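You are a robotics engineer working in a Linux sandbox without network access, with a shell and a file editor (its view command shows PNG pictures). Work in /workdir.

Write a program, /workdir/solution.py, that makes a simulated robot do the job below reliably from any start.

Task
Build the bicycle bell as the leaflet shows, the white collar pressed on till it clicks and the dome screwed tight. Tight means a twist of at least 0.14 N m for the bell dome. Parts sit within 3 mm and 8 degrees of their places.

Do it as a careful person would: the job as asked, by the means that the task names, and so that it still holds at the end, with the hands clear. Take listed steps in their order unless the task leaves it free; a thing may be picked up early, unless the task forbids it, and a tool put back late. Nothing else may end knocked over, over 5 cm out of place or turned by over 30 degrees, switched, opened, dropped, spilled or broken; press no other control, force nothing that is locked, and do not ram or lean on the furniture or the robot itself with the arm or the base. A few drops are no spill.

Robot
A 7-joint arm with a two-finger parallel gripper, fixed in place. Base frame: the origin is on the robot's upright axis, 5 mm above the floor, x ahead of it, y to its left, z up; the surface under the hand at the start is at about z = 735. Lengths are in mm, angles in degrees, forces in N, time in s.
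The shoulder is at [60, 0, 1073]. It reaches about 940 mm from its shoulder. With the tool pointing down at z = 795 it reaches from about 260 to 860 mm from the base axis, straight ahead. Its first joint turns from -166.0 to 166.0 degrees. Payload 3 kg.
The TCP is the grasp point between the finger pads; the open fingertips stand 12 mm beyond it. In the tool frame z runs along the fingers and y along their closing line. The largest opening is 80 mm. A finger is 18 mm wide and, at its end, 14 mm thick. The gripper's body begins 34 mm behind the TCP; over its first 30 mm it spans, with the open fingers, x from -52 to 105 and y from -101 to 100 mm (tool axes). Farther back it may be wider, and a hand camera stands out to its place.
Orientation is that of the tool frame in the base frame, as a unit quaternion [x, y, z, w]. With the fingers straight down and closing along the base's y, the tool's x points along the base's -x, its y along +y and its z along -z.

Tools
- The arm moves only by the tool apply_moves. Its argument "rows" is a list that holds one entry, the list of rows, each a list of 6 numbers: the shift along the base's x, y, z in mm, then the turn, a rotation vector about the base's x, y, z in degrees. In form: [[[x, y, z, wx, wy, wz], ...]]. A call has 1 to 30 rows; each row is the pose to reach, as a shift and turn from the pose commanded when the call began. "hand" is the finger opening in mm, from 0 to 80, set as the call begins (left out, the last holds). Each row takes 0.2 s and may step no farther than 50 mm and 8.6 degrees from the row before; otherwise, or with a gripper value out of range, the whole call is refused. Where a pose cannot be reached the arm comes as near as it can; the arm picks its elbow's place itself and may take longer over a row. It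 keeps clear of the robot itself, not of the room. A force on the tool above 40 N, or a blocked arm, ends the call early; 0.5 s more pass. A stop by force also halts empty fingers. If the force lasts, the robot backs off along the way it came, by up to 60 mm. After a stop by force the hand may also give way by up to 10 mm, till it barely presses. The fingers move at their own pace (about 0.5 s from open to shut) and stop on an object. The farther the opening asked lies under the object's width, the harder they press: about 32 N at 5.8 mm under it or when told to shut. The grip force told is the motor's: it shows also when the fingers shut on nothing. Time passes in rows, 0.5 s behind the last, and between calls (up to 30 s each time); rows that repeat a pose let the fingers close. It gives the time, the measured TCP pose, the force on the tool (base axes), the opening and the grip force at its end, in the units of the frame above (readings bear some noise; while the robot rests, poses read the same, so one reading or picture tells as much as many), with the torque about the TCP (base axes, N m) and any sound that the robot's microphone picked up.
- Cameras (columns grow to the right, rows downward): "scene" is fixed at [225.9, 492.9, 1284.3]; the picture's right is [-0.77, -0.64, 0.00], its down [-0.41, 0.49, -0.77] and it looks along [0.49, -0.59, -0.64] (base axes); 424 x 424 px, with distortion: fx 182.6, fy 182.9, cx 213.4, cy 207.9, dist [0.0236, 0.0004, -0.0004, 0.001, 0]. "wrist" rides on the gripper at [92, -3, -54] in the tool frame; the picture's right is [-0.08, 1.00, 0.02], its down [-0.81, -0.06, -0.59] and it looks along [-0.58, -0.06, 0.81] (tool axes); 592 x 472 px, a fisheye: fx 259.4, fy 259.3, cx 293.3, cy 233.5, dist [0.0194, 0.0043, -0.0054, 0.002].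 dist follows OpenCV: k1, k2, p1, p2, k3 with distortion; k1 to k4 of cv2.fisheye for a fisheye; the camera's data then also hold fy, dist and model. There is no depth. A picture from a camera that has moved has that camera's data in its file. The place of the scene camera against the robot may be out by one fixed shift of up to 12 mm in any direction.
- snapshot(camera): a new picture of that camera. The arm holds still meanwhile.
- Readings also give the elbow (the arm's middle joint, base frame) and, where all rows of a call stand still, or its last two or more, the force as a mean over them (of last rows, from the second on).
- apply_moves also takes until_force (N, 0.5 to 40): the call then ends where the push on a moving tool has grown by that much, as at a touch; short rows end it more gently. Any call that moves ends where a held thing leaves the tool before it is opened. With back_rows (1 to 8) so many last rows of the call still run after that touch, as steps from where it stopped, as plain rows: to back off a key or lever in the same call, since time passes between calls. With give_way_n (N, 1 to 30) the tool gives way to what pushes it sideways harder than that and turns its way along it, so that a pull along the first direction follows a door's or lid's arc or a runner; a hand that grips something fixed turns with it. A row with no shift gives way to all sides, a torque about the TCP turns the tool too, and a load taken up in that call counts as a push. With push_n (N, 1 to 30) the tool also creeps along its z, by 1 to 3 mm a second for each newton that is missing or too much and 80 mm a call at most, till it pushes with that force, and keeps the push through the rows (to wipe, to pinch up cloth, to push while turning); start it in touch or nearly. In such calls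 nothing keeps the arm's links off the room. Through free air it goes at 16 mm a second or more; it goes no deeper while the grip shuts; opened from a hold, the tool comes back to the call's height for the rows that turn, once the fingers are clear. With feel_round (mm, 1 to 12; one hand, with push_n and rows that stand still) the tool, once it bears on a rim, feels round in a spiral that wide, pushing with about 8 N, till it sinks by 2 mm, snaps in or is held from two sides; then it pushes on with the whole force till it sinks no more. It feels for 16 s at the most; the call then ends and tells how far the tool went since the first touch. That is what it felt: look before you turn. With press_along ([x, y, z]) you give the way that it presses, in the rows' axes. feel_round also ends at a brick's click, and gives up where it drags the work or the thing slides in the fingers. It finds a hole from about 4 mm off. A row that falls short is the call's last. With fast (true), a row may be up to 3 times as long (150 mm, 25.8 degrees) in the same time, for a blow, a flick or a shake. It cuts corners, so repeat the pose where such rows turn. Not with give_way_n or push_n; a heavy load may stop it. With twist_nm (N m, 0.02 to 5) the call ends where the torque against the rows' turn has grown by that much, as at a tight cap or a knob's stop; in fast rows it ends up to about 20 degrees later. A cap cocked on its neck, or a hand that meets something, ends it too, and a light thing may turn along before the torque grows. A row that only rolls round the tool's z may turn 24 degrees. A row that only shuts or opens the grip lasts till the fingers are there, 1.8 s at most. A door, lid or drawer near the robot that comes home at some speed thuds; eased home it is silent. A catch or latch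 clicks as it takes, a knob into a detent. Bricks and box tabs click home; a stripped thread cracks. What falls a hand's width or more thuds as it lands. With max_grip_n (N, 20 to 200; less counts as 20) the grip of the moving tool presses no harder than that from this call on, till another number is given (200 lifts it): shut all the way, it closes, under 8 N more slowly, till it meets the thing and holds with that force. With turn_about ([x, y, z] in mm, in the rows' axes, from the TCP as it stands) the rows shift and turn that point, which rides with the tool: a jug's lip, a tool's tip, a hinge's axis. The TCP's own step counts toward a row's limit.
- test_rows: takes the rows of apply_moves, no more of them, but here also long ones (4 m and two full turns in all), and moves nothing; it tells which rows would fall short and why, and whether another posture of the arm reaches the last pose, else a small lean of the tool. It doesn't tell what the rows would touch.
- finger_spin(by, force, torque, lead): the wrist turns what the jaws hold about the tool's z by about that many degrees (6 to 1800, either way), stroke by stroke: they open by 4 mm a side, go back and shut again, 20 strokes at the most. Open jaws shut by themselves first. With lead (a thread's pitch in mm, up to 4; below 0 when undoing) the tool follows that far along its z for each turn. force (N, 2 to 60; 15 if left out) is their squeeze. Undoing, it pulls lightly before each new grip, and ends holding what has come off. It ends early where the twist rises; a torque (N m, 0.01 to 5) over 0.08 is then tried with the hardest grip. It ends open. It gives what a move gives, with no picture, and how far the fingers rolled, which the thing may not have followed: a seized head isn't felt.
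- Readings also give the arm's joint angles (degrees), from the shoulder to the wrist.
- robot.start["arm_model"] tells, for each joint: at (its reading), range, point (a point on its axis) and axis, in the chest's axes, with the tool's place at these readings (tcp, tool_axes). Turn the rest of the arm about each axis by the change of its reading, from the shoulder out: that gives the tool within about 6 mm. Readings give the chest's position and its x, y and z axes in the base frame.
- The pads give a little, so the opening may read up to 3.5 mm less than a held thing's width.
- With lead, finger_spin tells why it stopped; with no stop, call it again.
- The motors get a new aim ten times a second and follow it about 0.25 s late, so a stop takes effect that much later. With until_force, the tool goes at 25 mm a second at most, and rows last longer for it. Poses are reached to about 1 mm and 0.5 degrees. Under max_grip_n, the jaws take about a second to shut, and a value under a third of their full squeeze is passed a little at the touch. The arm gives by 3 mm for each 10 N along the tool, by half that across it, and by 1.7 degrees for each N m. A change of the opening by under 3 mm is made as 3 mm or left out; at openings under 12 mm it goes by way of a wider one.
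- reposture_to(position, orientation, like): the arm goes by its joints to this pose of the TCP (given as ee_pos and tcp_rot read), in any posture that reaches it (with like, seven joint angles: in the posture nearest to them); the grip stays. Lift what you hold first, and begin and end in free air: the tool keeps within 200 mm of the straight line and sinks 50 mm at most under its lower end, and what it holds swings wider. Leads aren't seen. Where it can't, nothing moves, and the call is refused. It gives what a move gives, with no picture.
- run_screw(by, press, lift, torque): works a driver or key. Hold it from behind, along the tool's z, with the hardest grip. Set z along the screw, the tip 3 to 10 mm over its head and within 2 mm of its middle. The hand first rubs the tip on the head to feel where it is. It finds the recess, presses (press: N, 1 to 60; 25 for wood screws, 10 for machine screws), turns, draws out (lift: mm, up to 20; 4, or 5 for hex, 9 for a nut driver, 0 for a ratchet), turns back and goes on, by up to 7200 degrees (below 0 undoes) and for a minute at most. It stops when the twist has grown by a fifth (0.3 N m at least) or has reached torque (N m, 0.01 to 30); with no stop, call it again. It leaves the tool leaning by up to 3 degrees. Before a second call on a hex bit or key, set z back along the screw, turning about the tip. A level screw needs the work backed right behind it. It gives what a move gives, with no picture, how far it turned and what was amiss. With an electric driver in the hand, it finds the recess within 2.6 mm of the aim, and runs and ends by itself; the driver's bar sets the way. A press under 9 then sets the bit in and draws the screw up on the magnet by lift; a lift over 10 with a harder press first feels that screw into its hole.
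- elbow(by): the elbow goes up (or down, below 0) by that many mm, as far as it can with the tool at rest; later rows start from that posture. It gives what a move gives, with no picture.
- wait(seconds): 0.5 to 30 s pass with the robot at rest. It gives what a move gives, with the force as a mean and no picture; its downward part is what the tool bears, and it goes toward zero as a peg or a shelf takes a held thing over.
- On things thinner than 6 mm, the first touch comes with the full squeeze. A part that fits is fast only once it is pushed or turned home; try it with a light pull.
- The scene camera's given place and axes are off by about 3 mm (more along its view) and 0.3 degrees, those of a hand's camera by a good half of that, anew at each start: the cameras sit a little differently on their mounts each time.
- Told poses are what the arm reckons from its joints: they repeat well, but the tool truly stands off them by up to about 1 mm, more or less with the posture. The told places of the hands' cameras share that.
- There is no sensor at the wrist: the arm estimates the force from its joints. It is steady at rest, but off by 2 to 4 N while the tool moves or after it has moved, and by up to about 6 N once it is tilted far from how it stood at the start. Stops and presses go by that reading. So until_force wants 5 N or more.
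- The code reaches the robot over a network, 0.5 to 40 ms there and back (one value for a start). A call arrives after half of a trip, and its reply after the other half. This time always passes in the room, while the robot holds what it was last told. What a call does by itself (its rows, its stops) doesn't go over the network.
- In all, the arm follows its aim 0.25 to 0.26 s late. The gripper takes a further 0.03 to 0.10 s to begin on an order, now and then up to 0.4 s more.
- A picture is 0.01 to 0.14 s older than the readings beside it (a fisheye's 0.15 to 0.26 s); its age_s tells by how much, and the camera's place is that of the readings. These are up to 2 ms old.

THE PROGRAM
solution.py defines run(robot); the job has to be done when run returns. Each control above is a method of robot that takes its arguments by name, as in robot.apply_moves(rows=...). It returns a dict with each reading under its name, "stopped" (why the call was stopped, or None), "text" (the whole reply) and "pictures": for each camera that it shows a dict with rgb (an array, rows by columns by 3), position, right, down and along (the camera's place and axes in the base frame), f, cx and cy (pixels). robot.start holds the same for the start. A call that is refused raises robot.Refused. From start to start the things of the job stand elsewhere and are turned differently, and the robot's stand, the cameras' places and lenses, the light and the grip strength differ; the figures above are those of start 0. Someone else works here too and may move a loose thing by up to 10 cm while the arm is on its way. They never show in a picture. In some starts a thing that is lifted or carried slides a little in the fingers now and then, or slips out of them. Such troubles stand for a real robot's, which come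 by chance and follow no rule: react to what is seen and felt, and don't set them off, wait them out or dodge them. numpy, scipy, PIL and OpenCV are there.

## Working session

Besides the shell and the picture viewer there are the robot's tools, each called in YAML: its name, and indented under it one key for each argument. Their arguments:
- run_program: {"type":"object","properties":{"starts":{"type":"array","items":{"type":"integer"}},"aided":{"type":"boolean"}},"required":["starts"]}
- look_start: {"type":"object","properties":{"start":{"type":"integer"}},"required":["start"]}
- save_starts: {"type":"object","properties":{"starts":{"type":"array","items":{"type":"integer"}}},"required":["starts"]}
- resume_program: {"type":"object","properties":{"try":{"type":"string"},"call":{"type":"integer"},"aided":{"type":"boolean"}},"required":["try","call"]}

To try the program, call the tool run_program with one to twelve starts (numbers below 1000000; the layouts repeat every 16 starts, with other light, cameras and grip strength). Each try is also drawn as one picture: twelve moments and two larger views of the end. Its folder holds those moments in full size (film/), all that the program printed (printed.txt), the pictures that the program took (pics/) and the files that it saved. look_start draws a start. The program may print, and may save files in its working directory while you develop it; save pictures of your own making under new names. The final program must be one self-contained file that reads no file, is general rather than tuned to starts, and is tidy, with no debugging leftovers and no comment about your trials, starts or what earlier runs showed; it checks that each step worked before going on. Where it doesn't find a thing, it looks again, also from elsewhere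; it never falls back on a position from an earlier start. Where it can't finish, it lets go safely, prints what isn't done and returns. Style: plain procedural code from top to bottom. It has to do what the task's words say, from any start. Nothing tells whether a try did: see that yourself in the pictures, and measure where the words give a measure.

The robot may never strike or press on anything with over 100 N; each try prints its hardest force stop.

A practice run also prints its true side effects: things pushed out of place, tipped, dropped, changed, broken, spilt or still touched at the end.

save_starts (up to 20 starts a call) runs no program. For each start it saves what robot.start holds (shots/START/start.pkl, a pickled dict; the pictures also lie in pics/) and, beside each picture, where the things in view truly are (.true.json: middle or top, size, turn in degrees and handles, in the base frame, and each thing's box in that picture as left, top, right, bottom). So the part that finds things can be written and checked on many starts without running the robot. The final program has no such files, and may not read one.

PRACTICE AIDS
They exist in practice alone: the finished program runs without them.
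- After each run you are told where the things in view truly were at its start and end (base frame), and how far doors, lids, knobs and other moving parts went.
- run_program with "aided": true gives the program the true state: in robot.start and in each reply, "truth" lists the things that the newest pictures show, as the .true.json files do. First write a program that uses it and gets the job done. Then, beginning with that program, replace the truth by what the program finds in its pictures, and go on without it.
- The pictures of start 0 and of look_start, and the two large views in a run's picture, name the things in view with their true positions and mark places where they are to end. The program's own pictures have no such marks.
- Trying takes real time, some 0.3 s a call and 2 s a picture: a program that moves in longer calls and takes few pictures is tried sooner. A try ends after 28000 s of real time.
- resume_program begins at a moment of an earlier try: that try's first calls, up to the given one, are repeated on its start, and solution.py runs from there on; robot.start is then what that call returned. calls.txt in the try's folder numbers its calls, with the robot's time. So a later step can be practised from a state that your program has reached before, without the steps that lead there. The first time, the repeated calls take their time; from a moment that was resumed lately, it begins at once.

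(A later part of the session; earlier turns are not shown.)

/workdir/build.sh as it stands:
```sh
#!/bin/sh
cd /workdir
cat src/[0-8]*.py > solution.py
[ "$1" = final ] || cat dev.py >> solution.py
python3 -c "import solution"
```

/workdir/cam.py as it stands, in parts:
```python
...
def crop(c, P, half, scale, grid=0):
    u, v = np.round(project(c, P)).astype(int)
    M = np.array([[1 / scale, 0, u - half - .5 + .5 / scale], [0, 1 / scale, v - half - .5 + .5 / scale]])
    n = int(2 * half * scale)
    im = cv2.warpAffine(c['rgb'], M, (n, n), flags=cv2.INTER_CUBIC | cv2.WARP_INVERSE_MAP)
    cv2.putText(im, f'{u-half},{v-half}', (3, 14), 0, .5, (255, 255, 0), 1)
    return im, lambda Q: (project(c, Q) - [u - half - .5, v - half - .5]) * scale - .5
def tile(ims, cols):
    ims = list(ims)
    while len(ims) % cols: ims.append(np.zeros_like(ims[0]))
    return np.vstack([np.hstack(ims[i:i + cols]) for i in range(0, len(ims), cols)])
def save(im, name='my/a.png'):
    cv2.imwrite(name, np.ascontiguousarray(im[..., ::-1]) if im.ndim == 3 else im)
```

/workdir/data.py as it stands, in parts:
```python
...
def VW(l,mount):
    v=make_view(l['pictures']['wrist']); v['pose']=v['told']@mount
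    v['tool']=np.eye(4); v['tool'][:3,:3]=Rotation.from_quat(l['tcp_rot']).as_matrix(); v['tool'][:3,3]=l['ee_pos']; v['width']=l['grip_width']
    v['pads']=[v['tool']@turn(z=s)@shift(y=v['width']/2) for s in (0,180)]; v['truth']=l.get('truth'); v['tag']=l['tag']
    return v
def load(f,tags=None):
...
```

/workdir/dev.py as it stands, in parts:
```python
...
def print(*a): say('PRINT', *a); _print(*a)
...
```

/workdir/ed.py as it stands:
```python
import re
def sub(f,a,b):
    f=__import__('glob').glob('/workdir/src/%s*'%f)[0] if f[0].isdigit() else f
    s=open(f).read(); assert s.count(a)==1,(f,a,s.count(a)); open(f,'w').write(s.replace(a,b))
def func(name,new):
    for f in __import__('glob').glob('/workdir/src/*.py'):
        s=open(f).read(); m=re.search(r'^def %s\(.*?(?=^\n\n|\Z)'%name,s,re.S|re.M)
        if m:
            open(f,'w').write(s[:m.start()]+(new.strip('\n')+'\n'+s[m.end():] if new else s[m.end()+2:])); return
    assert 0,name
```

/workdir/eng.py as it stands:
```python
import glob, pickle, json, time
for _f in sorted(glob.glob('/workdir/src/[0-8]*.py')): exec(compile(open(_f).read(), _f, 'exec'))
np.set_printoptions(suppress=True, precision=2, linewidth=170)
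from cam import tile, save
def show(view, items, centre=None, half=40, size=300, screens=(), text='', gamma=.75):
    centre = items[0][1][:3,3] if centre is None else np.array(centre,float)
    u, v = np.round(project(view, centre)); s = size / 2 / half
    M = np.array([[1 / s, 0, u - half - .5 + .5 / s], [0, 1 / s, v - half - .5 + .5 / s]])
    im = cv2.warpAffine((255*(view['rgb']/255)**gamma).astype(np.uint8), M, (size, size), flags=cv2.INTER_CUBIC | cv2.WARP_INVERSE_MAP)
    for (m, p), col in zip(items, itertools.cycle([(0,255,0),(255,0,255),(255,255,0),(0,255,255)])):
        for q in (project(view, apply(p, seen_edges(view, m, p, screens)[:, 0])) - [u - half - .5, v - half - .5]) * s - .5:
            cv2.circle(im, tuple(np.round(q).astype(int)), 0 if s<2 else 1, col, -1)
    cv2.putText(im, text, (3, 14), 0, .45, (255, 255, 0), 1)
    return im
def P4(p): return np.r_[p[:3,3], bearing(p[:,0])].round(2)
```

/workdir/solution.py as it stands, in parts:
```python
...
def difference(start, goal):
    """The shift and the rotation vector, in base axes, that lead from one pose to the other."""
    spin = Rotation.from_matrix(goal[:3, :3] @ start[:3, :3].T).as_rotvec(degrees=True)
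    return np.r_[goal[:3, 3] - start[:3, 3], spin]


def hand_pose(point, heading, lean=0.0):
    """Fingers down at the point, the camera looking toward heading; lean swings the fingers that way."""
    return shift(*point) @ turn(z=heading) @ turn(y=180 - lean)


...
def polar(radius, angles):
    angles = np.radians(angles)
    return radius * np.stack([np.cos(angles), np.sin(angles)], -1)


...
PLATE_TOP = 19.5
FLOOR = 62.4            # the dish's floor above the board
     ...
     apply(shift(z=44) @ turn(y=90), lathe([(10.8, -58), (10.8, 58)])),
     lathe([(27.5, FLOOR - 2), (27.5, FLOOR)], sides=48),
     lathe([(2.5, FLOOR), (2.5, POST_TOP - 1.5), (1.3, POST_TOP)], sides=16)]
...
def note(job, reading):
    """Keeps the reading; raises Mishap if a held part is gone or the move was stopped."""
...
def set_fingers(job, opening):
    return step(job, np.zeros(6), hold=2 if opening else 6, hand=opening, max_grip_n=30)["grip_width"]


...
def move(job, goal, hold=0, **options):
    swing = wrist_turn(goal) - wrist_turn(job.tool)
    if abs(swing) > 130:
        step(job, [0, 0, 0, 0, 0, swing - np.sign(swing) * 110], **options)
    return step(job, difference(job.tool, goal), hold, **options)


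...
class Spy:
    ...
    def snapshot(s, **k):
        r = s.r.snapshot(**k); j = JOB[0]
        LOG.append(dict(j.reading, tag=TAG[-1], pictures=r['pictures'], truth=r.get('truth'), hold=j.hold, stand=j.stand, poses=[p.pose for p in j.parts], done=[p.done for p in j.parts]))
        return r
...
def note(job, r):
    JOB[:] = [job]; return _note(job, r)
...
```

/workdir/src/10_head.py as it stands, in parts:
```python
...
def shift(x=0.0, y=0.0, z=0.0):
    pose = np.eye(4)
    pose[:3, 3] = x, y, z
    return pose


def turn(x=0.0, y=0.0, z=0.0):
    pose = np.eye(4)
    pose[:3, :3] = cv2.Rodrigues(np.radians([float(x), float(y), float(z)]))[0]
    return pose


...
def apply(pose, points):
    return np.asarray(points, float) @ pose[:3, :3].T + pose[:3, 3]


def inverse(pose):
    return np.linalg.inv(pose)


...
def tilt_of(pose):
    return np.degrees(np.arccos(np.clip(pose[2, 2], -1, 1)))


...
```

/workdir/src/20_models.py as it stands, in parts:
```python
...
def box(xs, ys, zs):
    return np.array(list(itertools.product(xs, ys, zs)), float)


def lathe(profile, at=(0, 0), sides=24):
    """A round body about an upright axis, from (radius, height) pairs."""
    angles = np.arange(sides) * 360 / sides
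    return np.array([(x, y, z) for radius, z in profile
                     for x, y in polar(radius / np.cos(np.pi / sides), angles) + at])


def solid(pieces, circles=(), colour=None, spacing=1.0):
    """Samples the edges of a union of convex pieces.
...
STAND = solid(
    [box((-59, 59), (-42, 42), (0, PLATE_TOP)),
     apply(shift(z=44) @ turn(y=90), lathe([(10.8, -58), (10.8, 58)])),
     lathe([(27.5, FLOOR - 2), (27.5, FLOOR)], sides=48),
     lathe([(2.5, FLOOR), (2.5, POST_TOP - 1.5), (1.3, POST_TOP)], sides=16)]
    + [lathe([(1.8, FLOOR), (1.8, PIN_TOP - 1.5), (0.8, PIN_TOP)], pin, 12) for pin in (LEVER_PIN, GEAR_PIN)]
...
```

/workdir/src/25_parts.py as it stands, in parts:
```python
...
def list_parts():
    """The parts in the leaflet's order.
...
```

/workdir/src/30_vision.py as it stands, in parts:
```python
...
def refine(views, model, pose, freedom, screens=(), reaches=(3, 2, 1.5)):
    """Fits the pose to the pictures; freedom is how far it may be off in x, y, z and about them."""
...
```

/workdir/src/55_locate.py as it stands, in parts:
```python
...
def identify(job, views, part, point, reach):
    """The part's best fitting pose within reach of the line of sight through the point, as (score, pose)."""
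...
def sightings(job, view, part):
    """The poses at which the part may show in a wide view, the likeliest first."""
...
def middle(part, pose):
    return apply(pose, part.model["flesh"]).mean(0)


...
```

```bash
cd /workdir
cat > drops.py <<'E'
from data import *
def cases(names=None,starts=None):
    for f in sorted(glob.glob('runs/020_start*/log.pkl'),key=lambda f:int(f.split('start')[1].split('/')[0])):
        n=int(f.split('start')[1].split('/')[0])
        if starts and n not in starts: continue
        o=pickle.load(open(f,'rb'))
        for i,p in enumerate(list_parts()):
            if names and not any(x in p.name for x in names) or p.name not in o['drops']: continue
            L=[l for l in o['log'] if l['tag']=='drop '+p.name]; V=[VW(l,o['mount']) for l in L]
            for v in V: v['blue']=o['blue']
            job=SimpleNamespace(parts=list_parts(),board=o['board'],stand=o['stand'],hold=None,blue=o['blue'],mount=o['mount'],o=o)
            for q,pose in zip(job.parts,L[0]['poses']): q.pose=pose
            yield n,job,job.parts[i],V,o['drops'][p.name]
E
cat > t10.py <<'E'
from drops import *
import sys
ims=[]
for n,job,p,V,t in cases(sys.argv[1:]):
    c=np.array(t['centre'],float); t0=time.time()
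    S=sightings(job,V[0],p); d=[round(np.linalg.norm(middle(p,s)-c)) for s in S[:4]]; t1=time.time()
    line='%d %s %s tilt %d: wide %s'%(n,p.name,apply(inverse(job.board),c).round().astype(int),t['tilt'],d)
    if len(V)>1:
        sc,pose=identify(job,V[1:],p,c,5+np.ptp(p.model['corners'][:,0])/6)
        fr=refine(V[1:],p.model,pose,(3,3,3,15,15,8*bool(p.period)),reaches=(5,4,3,2))
        line+=' close %.2f d%.0f t%.0f free %.2f t%.0f'%(sc,np.linalg.norm(middle(p,pose)-c),tilt_of(pose),fr[0],tilt_of(fr[1]))
        ims+=[show(V[0],[(p.model,shift())],c,30,160,text='%d %s'%(n,p.name))]+[show(v,[(p.model,pose)],c,int(30+np.ptp(p.model['corners'][:,0])),160) for v in (V[1],V[-1])]
    print(line,'(%.0fs %.0fs)'%(t1-t0,time.time()-t1))
save(tile(ims,9))
E
python3 t10.py lever gear
```

```text
1 lever [ -64 -102    6] tilt 0: wide [4, 4, 337, 455] close 0.61 d4 t0 free 0.64 t2 (2s 4s)
1 gear [-105   52   12] tilt 0: wide [1, 493] close 0.84 d1 t0 free 0.73 t5 (0s 0s)
3 lever [-127  -38   13] tilt 72: wide [4, 5, 268] close 0.27 d6 t90 free 0.47 t74 (2s 4s)
3 gear [-12  26  66] tilt 6: wide [2] close 0.49 d1 t0 free 0.48 t2 (0s 0s)
4 lever [-45 -46  16] tilt 90: wide [80, 350, 347, 414] close 0.21 d16 t90 free 0.19 t93 (2s 2s)
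4 gear [-105   49   12] tilt 0: wide [1, 131] close 0.62 d1 t0 free 0.50 t2 (0s 0s)
5 lever [-161  -54   14] tilt 0: wide [3, 4] close 0.55 d3 t0 free 0.55 t8 (2s 4s)
5 gear [-70  40   3] tilt 180: wide [7] close 0.45 d1 t0 free 0.49 t15 (0s 0s)
6 lever [-153  -73   13] tilt 0: wide [244, 250, 543] close 0.60 d3 t0 free 0.61 t4 (1s 5s)
6 gear [-105   50   11] tilt 0: wide [2, 128] close 0.71 d2 t0 free 0.59 t1 (0s 0s)
8 lever [-167  -46   13] tilt 0: wide [2, 226, 562] close 0.65 d2 t0 free 0.66 t2 (2s 4s)
8 gear [-85  46   2] tilt 0: wide [3, 115, 123] close 0.59 d2 t0 free 0.58 t3 (0s 0s)
9 lever [-123  -39   11] tilt 12: wide [4, 6, 512] close 0.35 d2 t0 free 0.38 t7 (2s 4s)
9 gear [-73  55   3] tilt 0: wide [7, 458] close 0.66 d1 t0 free 0.67 t2 (0s 0s)
10 lever [-131  -48   10] tilt 47: wide [8, 4] close 0.24 d8 t0 free 0.24 t2 (3s 4s)
10 gear [-80  38   4] tilt 180: wide [2, 133] close 0.38 d1 t0 free 0.37 t3 (0s 0s)
12 lever [-151  -45   13] tilt 0: wide [3, 29, 536] close 0.53 d3 t0 free 0.59 t3 (2s 4s)
12 gear [-43  44  22] tilt 0: wide [1, 204] close 0.71 d1 t0 free 0.71 t5 (0s 0s)
13 lever [-93 -12   7] tilt 90: wide [4, 302, 481] close 0.51 d4 t90 free 0.57 t91 (1s 3s)
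13 gear [-33  33  23] tilt 0: wide [] close 0.46 d1 t0 free 0.46 t3 (0s 0s)
```

View /workdir/my/a.png

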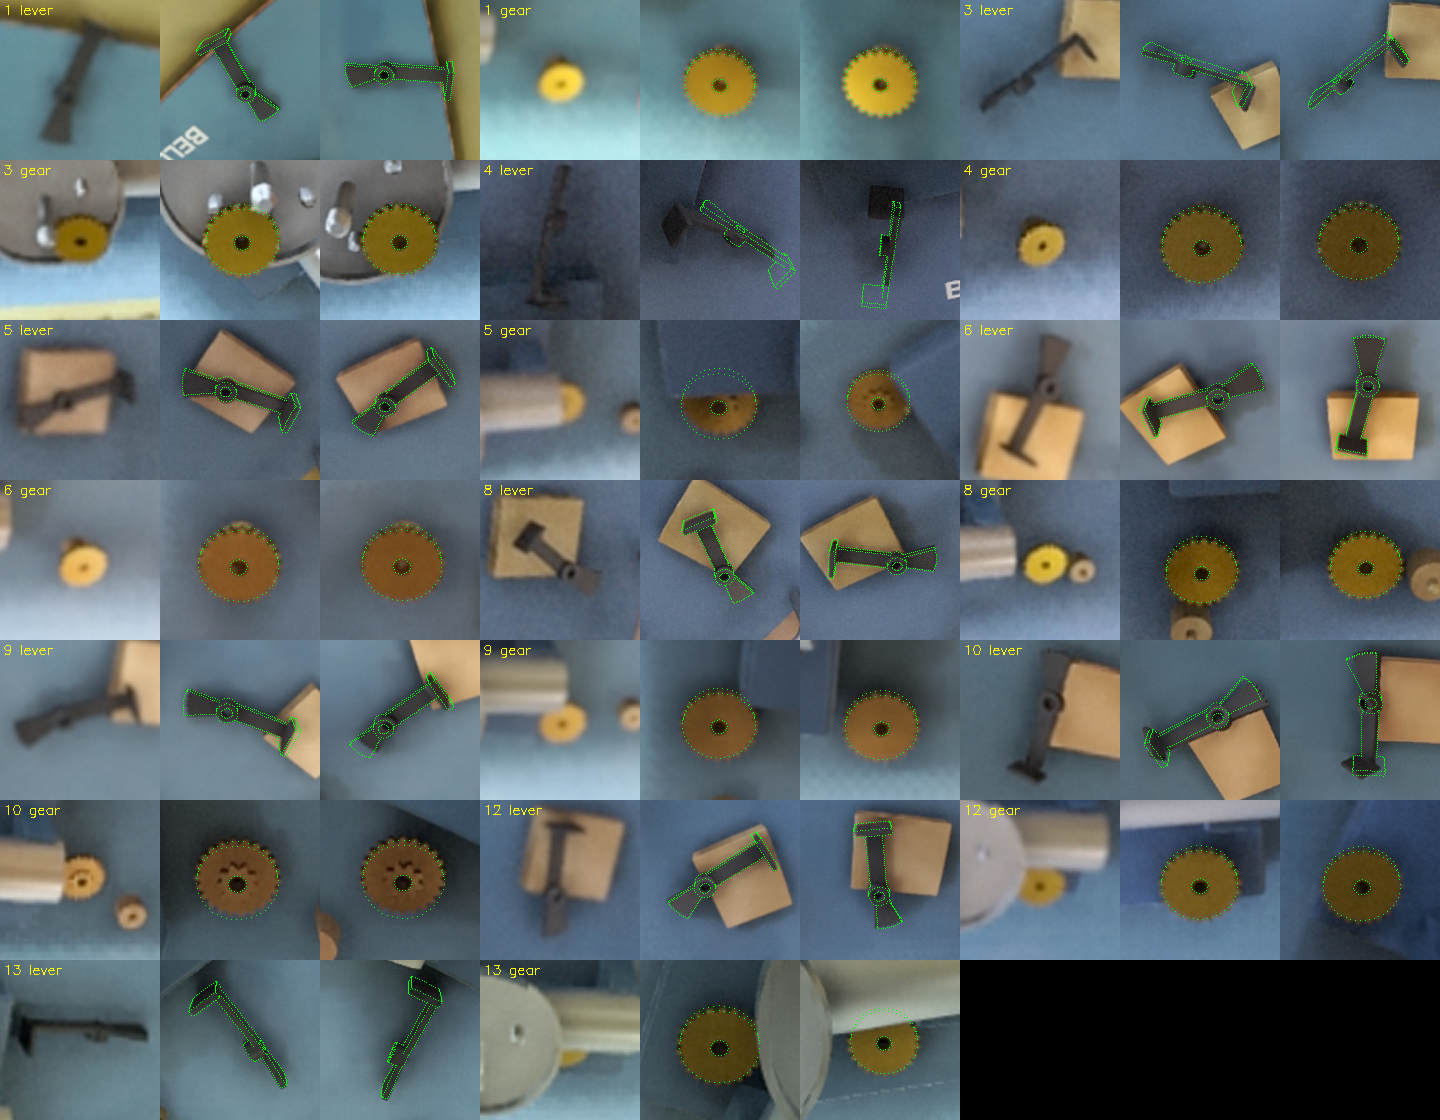

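```bash
cd /workdir && python3 t10.py arm collar dome
```

```text
1 striker arm [-85  32   8] tilt 0: wide [8, 6] close 0.59 d1 t0 free 0.68 t1 (1s 1s)
1 collar [123  47   3] tilt 180: wide [1, 198, 188, 177] close 0.87 d0 t0 free 0.87 t3 (1s 0s)
1 dome [157  -1  11] tilt 0: wide [2] close 0.71 d2 t0 free 0.71 t4 (0s 0s)
3 striker arm [-169   51   18] tilt 0: wide [2, 2, 2] close 0.73 d0 t0 free 0.69 t4 (1s 1s)
3 collar [-55 137  -8] tilt 180: wide [233, 238] close 0.50 d14 t0 free 0.66 t1 (1s 0s)
3 dome [182   8  12] tilt 0: wide [2] close 0.70 d1 t0 free 0.71 t4 (0s 0s)
4 striker arm [-168   49   17] tilt 0: wide [1, 1] close 0.84 d1 t0 free 0.71 t4 (0s 1s)
4 collar [99 50 13] tilt 0: wide [2, 183, 170, 47] close 1.01 d1 t0 free 0.89 t1 (1s 0s)
4 dome [79 77 11] tilt 175: wide [10] close 0.58 d2 t180 free 0.71 t176 (0s 0s)
5 striker arm [-86  33   8] tilt 0: wide [1] close 0.69 d2 t0 free 0.71 t2 (1s 1s)
5 collar [101  48  13] tilt 0: wide [1, 184, 205, 165] close 1.04 d1 t0 free 0.92 t1 (1s 0s)
5 dome [113  48  11] tilt 0: wide [2, 312] close 0.62 d3 t0 free 0.63 t4 (0s 0s)
6 striker arm [-168   49   16] tilt 0: wide [2, 2] close 0.82 d2 t0 free 0.71 t3 (1s 1s)
6 collar [80 41  3] tilt 180: wide [1, 164, 154, 27] close 0.80 d0 t0 free 0.80 t0 (1s 0s)
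6 dome [133  60  10] tilt 0: wide [2] close 0.54 d2 t0 free 0.54 t11 (0s 0s)
8 striker arm [-119   40    7] tilt 0: wide [3, 3, 193] close 0.70 d3 t0 free 0.74 t2 (1s 1s)
8 collar [ 9 21 65] tilt 0: wide [131, 116, 64, 129] close 0.70 d2 t0 free 0.71 t2 (1s 0s)
8 dome [122   4  10] tilt 0: wide [3] close 0.70 d3 t0 free 0.70 t4 (0s 0s)
9 striker arm [-62  97   6] tilt 74: wide [2, 2] close 0.00 d15 t81 free 0.00 t78 (1s 2s)
9 collar [92 64  6] tilt 90: wide [191, 200, 5, 174] close 0.58 d1 t90 free 0.69 t95 (1s 0s)
9 dome [184  -4  11] tilt 0: wide [2] close 0.73 d2 t0 free 0.74 t1 (0s 0s)
10 striker arm [-83 131  -5] tilt 74: wide [17, 22] close 0.41 d14 t132 free 0.45 t138 (1s 1s)
10 collar [99 51 14] tilt 0: wide [1, 184, 43] close 1.06 d1 t0 free 0.95 t0 (1s 0s)
10 dome [151  61  12] tilt 0: wide [1, 349] close 0.70 d1 t0 free 0.72 t2 (0s 0s)
12 striker arm [-158   41    5] tilt 90: wide [2, 1] close 0.37 d2 t81 free 0.58 t91 (1s 1s)
12 collar [374 -12  -7] tilt 90: wide [205, 397, 447, 314] close 0.00 d7 t90 free 0.00 t93 (1s 0s)
12 dome [229  80  11] tilt 0: wide [2] close 0.64 d2 t0 free 0.66 t4 (0s 0s)
13 striker arm [-81  58   6] tilt 131: wide [2, 2] close 0.61 d1 t132 free 0.67 t133 (1s 1s)
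13 collar [121  55   6] tilt 90: wide [4, 201, 188, 185] close 0.64 d0 t90 free 0.70 t91 (1s 0s)
13 dome [156  72  11] tilt 0: wide [2] close 0.67 d2 t0 free 0.68 t1 (0s 0s)
```

View /workdir/my/a.png

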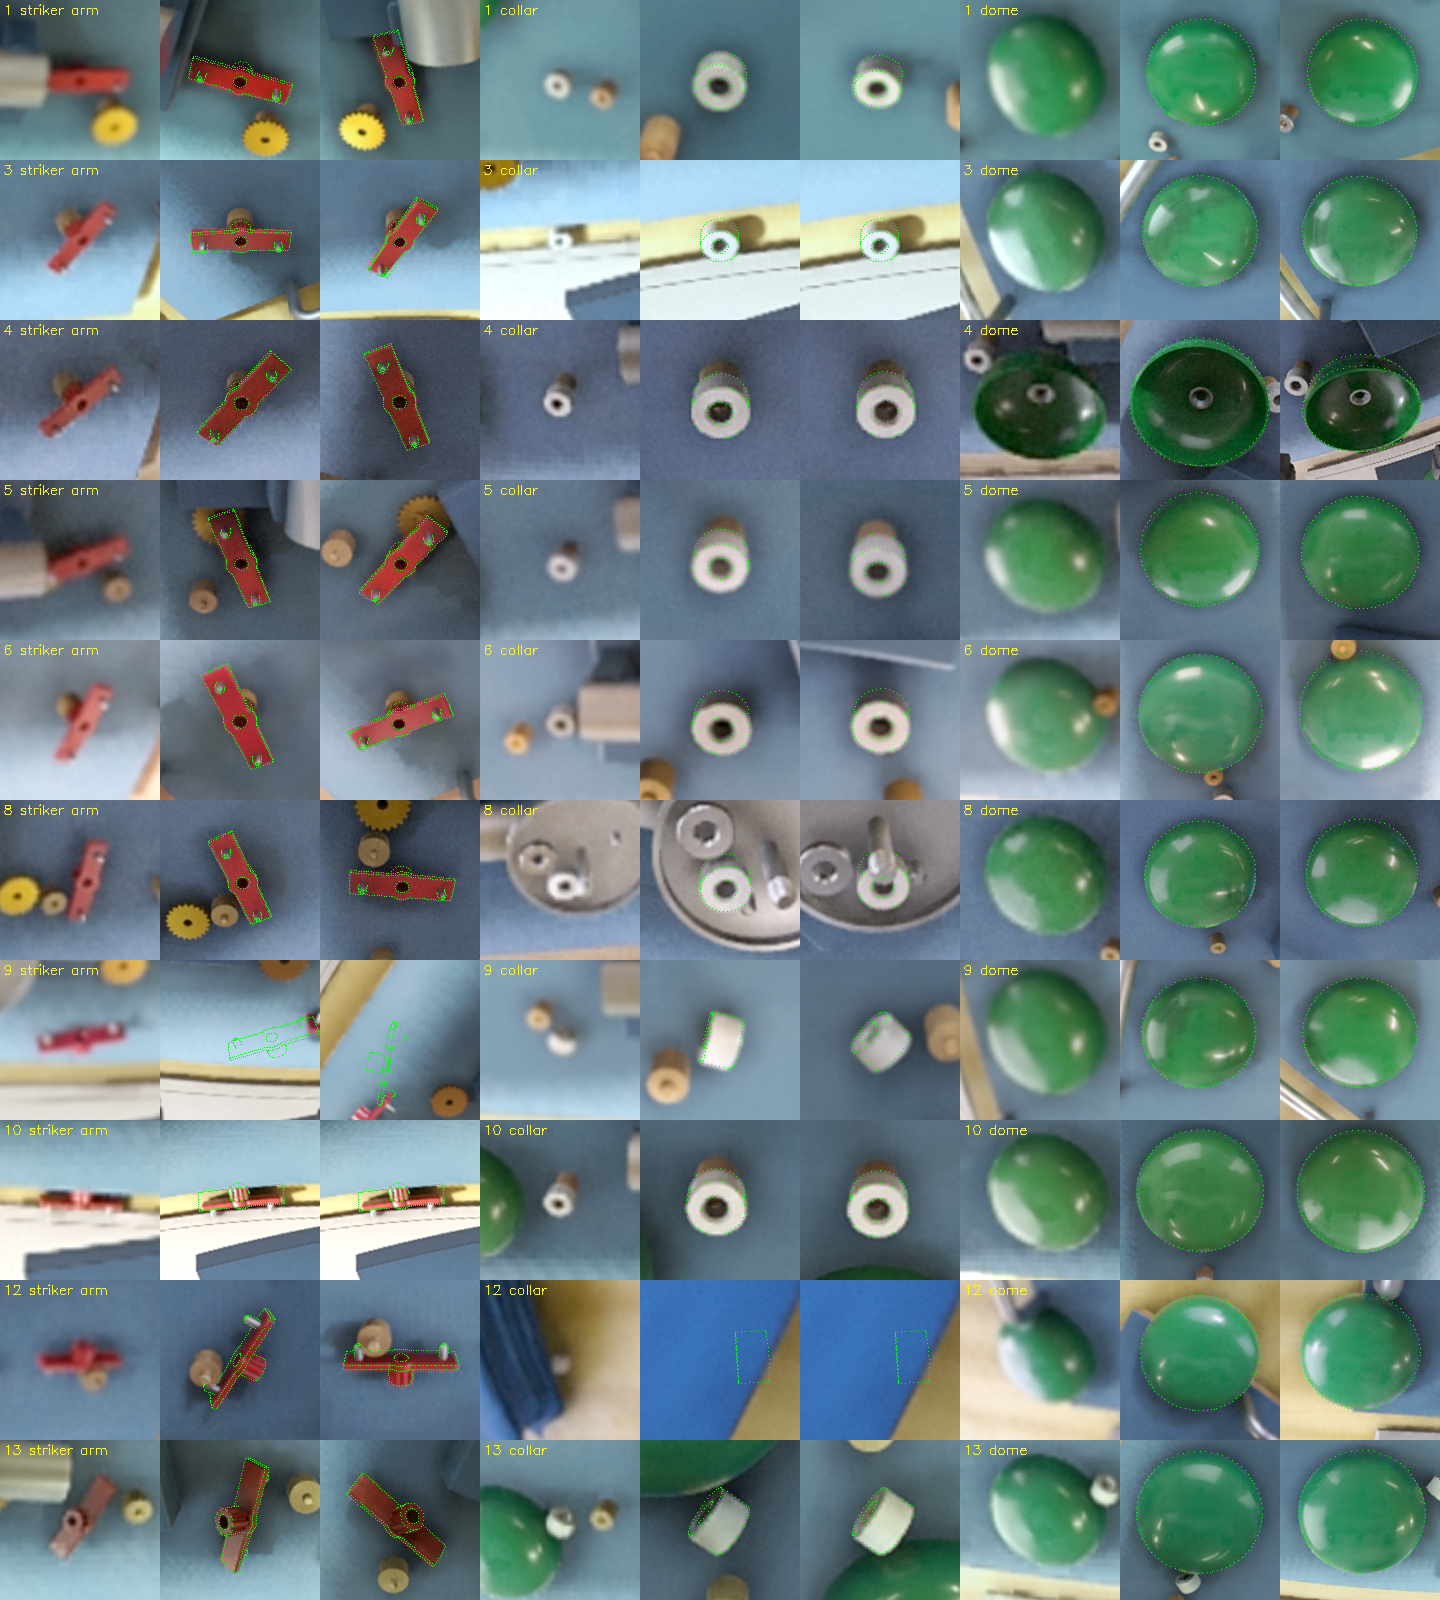

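```bash
cd /workdir && python3 t10.py ring
```

```text
1 left ring [161 -56  12] tilt 0: wide [1, 182, 248, 154] close 0.70 d1 t0 free 0.64 t8 (1s 0s)
1 right ring [ 72 -30   2] tilt 0: wide [1, 109, 164, 87] close 0.66 d0 t0 free 0.68 t2 (1s 0s)
3 left ring [ 54 -15  23] tilt 0: wide [3, 106, 88, 124] close 0.62 d2 t0 free 0.63 t1 (1s 0s)
3 right ring [ 87 -25   3] tilt 180: wide [2, 123, 166, 339] close 0.73 d1 t0 free 0.75 t1 (1s 0s)
4 left ring [163 -55  12] tilt 0: wide [1, 183, 160, 235] close 0.81 d1 t0 free 0.70 t3 (1s 0s)
4 right ring [107 -54  12] tilt 0: wide [2, 129, 102, 183] close 0.75 d0 t0 free 0.67 t6 (1s 0s)
5 left ring [151 -52   2] tilt 0: wide [1, 274, 172, 333] close 0.69 d1 t0 free 0.71 t5 (1s 0s)
5 right ring [107 -56  12] tilt 0: wide [1, 234, 128, 292] close 0.75 d1 t0 free 0.67 t5 (1s 0s)
6 left ring [163 -56  11] tilt 0: wide [1, 183, 248, 250] close 0.81 d1 t0 free 0.72 t6 (1s 0s)
6 right ring [ 86 -57   1] tilt 0: wide [1, 108, 183, 173] close 0.80 d1 t0 free 0.81 t2 (1s 0s)
8 left ring [ 37 -10  21] tilt 0: wide [1, 99, 219, 117] close 0.68 d1 t0 free 0.70 t6 (1s 0s)
8 right ring [17 10 63] tilt 0: wide [123, 202, 88, 106] close 0.56 d2 t0 free 0.60 t3 (1s 0s)
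9 left ring [126 -41   2] tilt 0: wide [247, 1, 40, 305] close 0.78 d0 t0 free 0.78 t3 (1s 0s)
9 right ring [ 70 -24   2] tilt 180: wide [187, 1, 246, 110] close 0.50 d0 t0 free 0.53 t6 (1s 0s)
10 left ring [141 -45   3] tilt 0: wide [1, 163, 106, 224] close 0.86 d1 t0 free 0.86 t2 (1s 0s)
10 right ring [ 92 -32   3] tilt 180: wide [1, 123, 174, 334] close 0.81 d1 t0 free 0.82 t3 (1s 0s)
12 left ring [118 -38   1] tilt 0: wide [1, 240, 144, 193] close 0.01 d11 t90 free 0.03 t92 (1s 0s)
12 right ring [ 56 -20  21] tilt 0: wide [1, 160, 62, 104] close 0.72 d1 t0 free 0.73 t5 (1s 0s)
13 left ring [ 5 -7 64] tilt 180: wide [140, 108, 174, 103] close 0.59 d1 t0 free 0.58 t5 (1s 0s)
13 right ring [110 -22   2] tilt 180: wide [224, 1, 144, 63] close 0.77 d0 t0 free 0.78 t4 (1s 0s)
```

View /workdir/my/a.png

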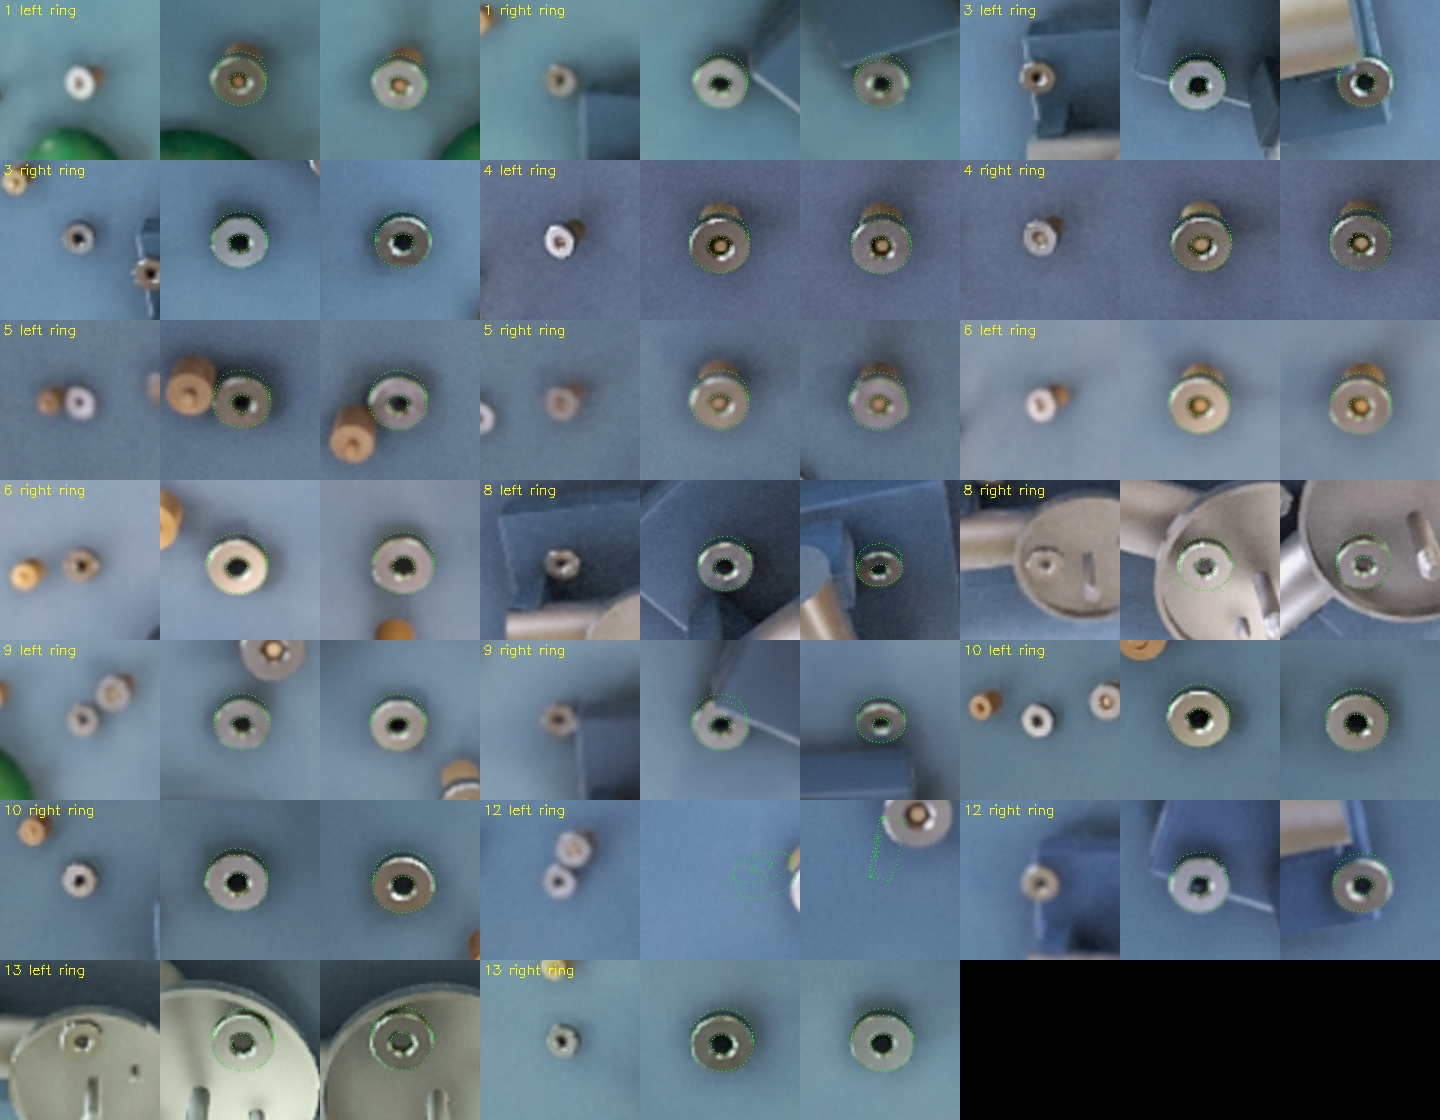

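```bash
cd /workdir && cat > t11.py <<'E'
from drops import *
ims=[]
X=solid([box((s*42,s*54),(-17,17),(19.5,44)) for s in (-1,1)]+[apply(shift(z=44) @ turn(y=90), lathe([(13.5, -8), (13.5, 8)]))],spacing=2)
for n,job,p,V,t in cases(['left ring','right ring','lever','gear'],[3,8,9,13]):
    if (n,p.name) in [(3,'left ring'),(8,'left ring'),(9,'right ring'),(13,'lever')]:
        for v in V[1:]: ims.append(show(v,[(X,job.stand)],apply(job.stand,(35 if 'ring' in p.name else -35,0,35)),120,380,screens=[(STAND,job.stand)],gamma=.55))
save(tile(ims,4))
E
python3 t11.py
```

```text
(no output)
```

View /workdir/my/a.png

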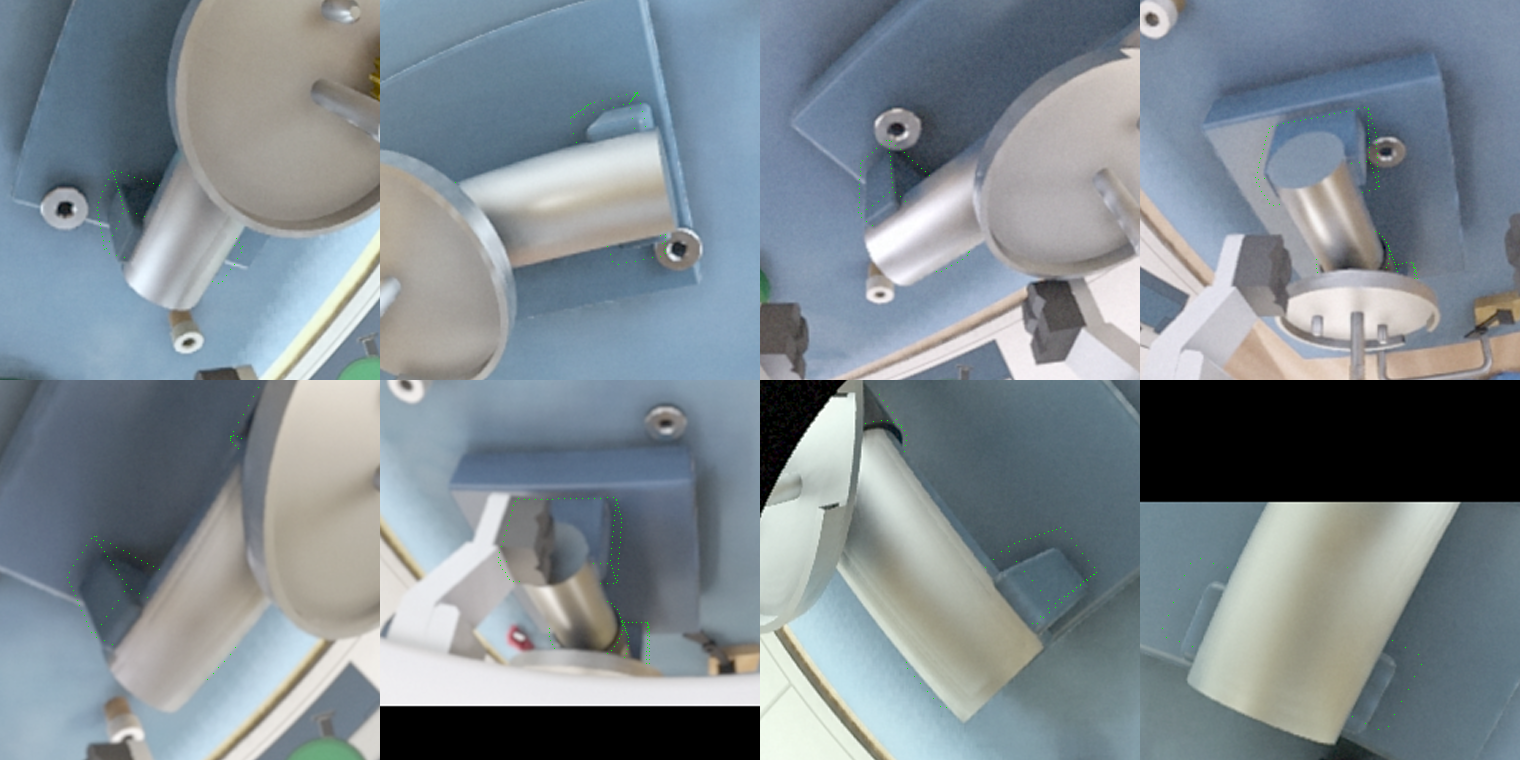

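```bash
cd /workdir
python3 - <<'E'
from ed import *
sub('20','''     lathe([(27.5, FLOOR - 2)''','''     box((-53, -43), (-14, 14), (PLATE_TOP, 44)), box((43, 53), (-14, 14), (PLATE_TOP, 44)),
     lathe([(27.5, FLOOR - 2)''')
E
./build.sh final; cat >> solution.py <<'E'

import pickle
def run(robot):
    job = SimpleNamespace(robot=robot, hold=None); note(job, robot.start)
    c = robot.start['pictures']['scene']; out = []
    move(job, hand_pose([*polar(620, 20), 860], 20))
    for side in (0, 30, 45, 60, 90, 120, 150, 180, -45, -60, -90):
        res = []
        for lean in (-50, -60, -70, -80, -90):
            mid = hand_pose([*polar(620, 20), 860], 20 + side)
            rows = [difference(job.tool, hand_pose([*polar(620, 20), 860], 20 + side / 2)).tolist(), difference(job.tool, mid).tolist(), difference(job.tool, hand_pose([*polar(620, 20), 860], 20 + side, lean)).tolist(), difference(job.tool, hand_pose([*polar(620, 20), 790], 20 + side, lean)).tolist()]
            t = robot.test_rows(rows=[rows])['text']
            out.append((side, lean, t))
    pickle.dump(out, open('reach.pkl', 'wb')); out = []
    move(job, hand_pose([*polar(500, 30), 1050], 20))
    for spin in (0, 45, 90, 135, 180, 270):
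        T = np.eye(4); T[:3, :3] = np.transpose([c['along'], c['right'], c['down']]); T[:3, 3] = np.array(c['position']) + 250 * np.array(c['along']) + 70 * np.array(c['down'])
        T = T @ turn(z=spin)
        try:
            note(job, robot.reposture_to(position=T[:3, 3].tolist(), orientation=Rotation.from_matrix(T[:3, :3]).as_quat().tolist()))
            set_fingers(job, 20)
        except Exception as e:
            print(spin, str(e)[:100]); continue
        robot.wait(seconds=1)
        out.append((spin, job.tool, robot.snapshot(camera='scene')['pictures']['scene']))
    pickle.dump(out, open('hand.pkl', 'wb'))
E
```

```text
(no output)
```

run_program:
  starts: [0]
  aided: true

```text
start 0: the program ran to its end; ended at 39 s after 81 calls; force stops 0; side effects: none; picture: runs/021_start0/film.png
truly, at the start (base frame, mm): thumb lever middle [710.0, 251.0, 761.0], turned -147.0 degrees; bell dome middle [766.0, -138.0, 758.0], turned -72.0 degrees
truly, at the end (base frame, mm): thumb lever middle [710.0, 251.0, 761.0], turned -147.0 degrees
```

```bash
cd /workdir && cat > t12.py <<'E'
from eng import *
import cam
R=pickle.load(open('runs/021_start0/reach.pkl','rb'))
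print(R[0][2][:300]); print(R[4][2][:500])
for i in range(0,len(R),5): print(R[i][0],['short' in r[2] for r in R[i:i+5]])
ims=[]
for spin,T,c in pickle.load(open('runs/021_start0/hand.pkl','rb')):
    c['model']=c.get('model','x')
    im,f=cam.crop(c,apply(T,(20,0,-50)),100,2.4)
    im=(255*(im/255)**.7).astype(np.uint8)
    for b,col in ((box((-52,32),(-101,101),(-120,-34)),(0,255,0)),(box((70,106),(-25,25),(-75,-34)),(255,0,255)),(box((-9,9),(-24,24),(-5,12)),(255,255,0))):
        for i,j in itertools.combinations(range(8),2):
            if (b[i]!=b[j]).sum()==1: cv2.line(im,*[tuple(np.round(f(apply(T,b[k]))).astype(int)) for k in (i,j)],col,1)
    ims.append(im)
save(tile(ims,3))
E
python3 t12.py
```

```text
every row is in reach
would fall short: row 3, 4 (row 3: the arm is stretched; short by 1.0 mm and 23.0 degrees; no clear posture reaches the last pose from here)
0 [False, False, True, True, True]
30 [False, False, False, True, True]
45 [False, False, False, False, True]
60 [False, False, False, False, False]
90 [False, False, False, False, False]
120 [False, False, False, False, False]
150 [False, False, False, False, False]
180 [True, True, True, True, True]
-45 [False, False, False, False, False]
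-60 [False, False, False, False, False]
-90 [False, False, False, False, False]
```

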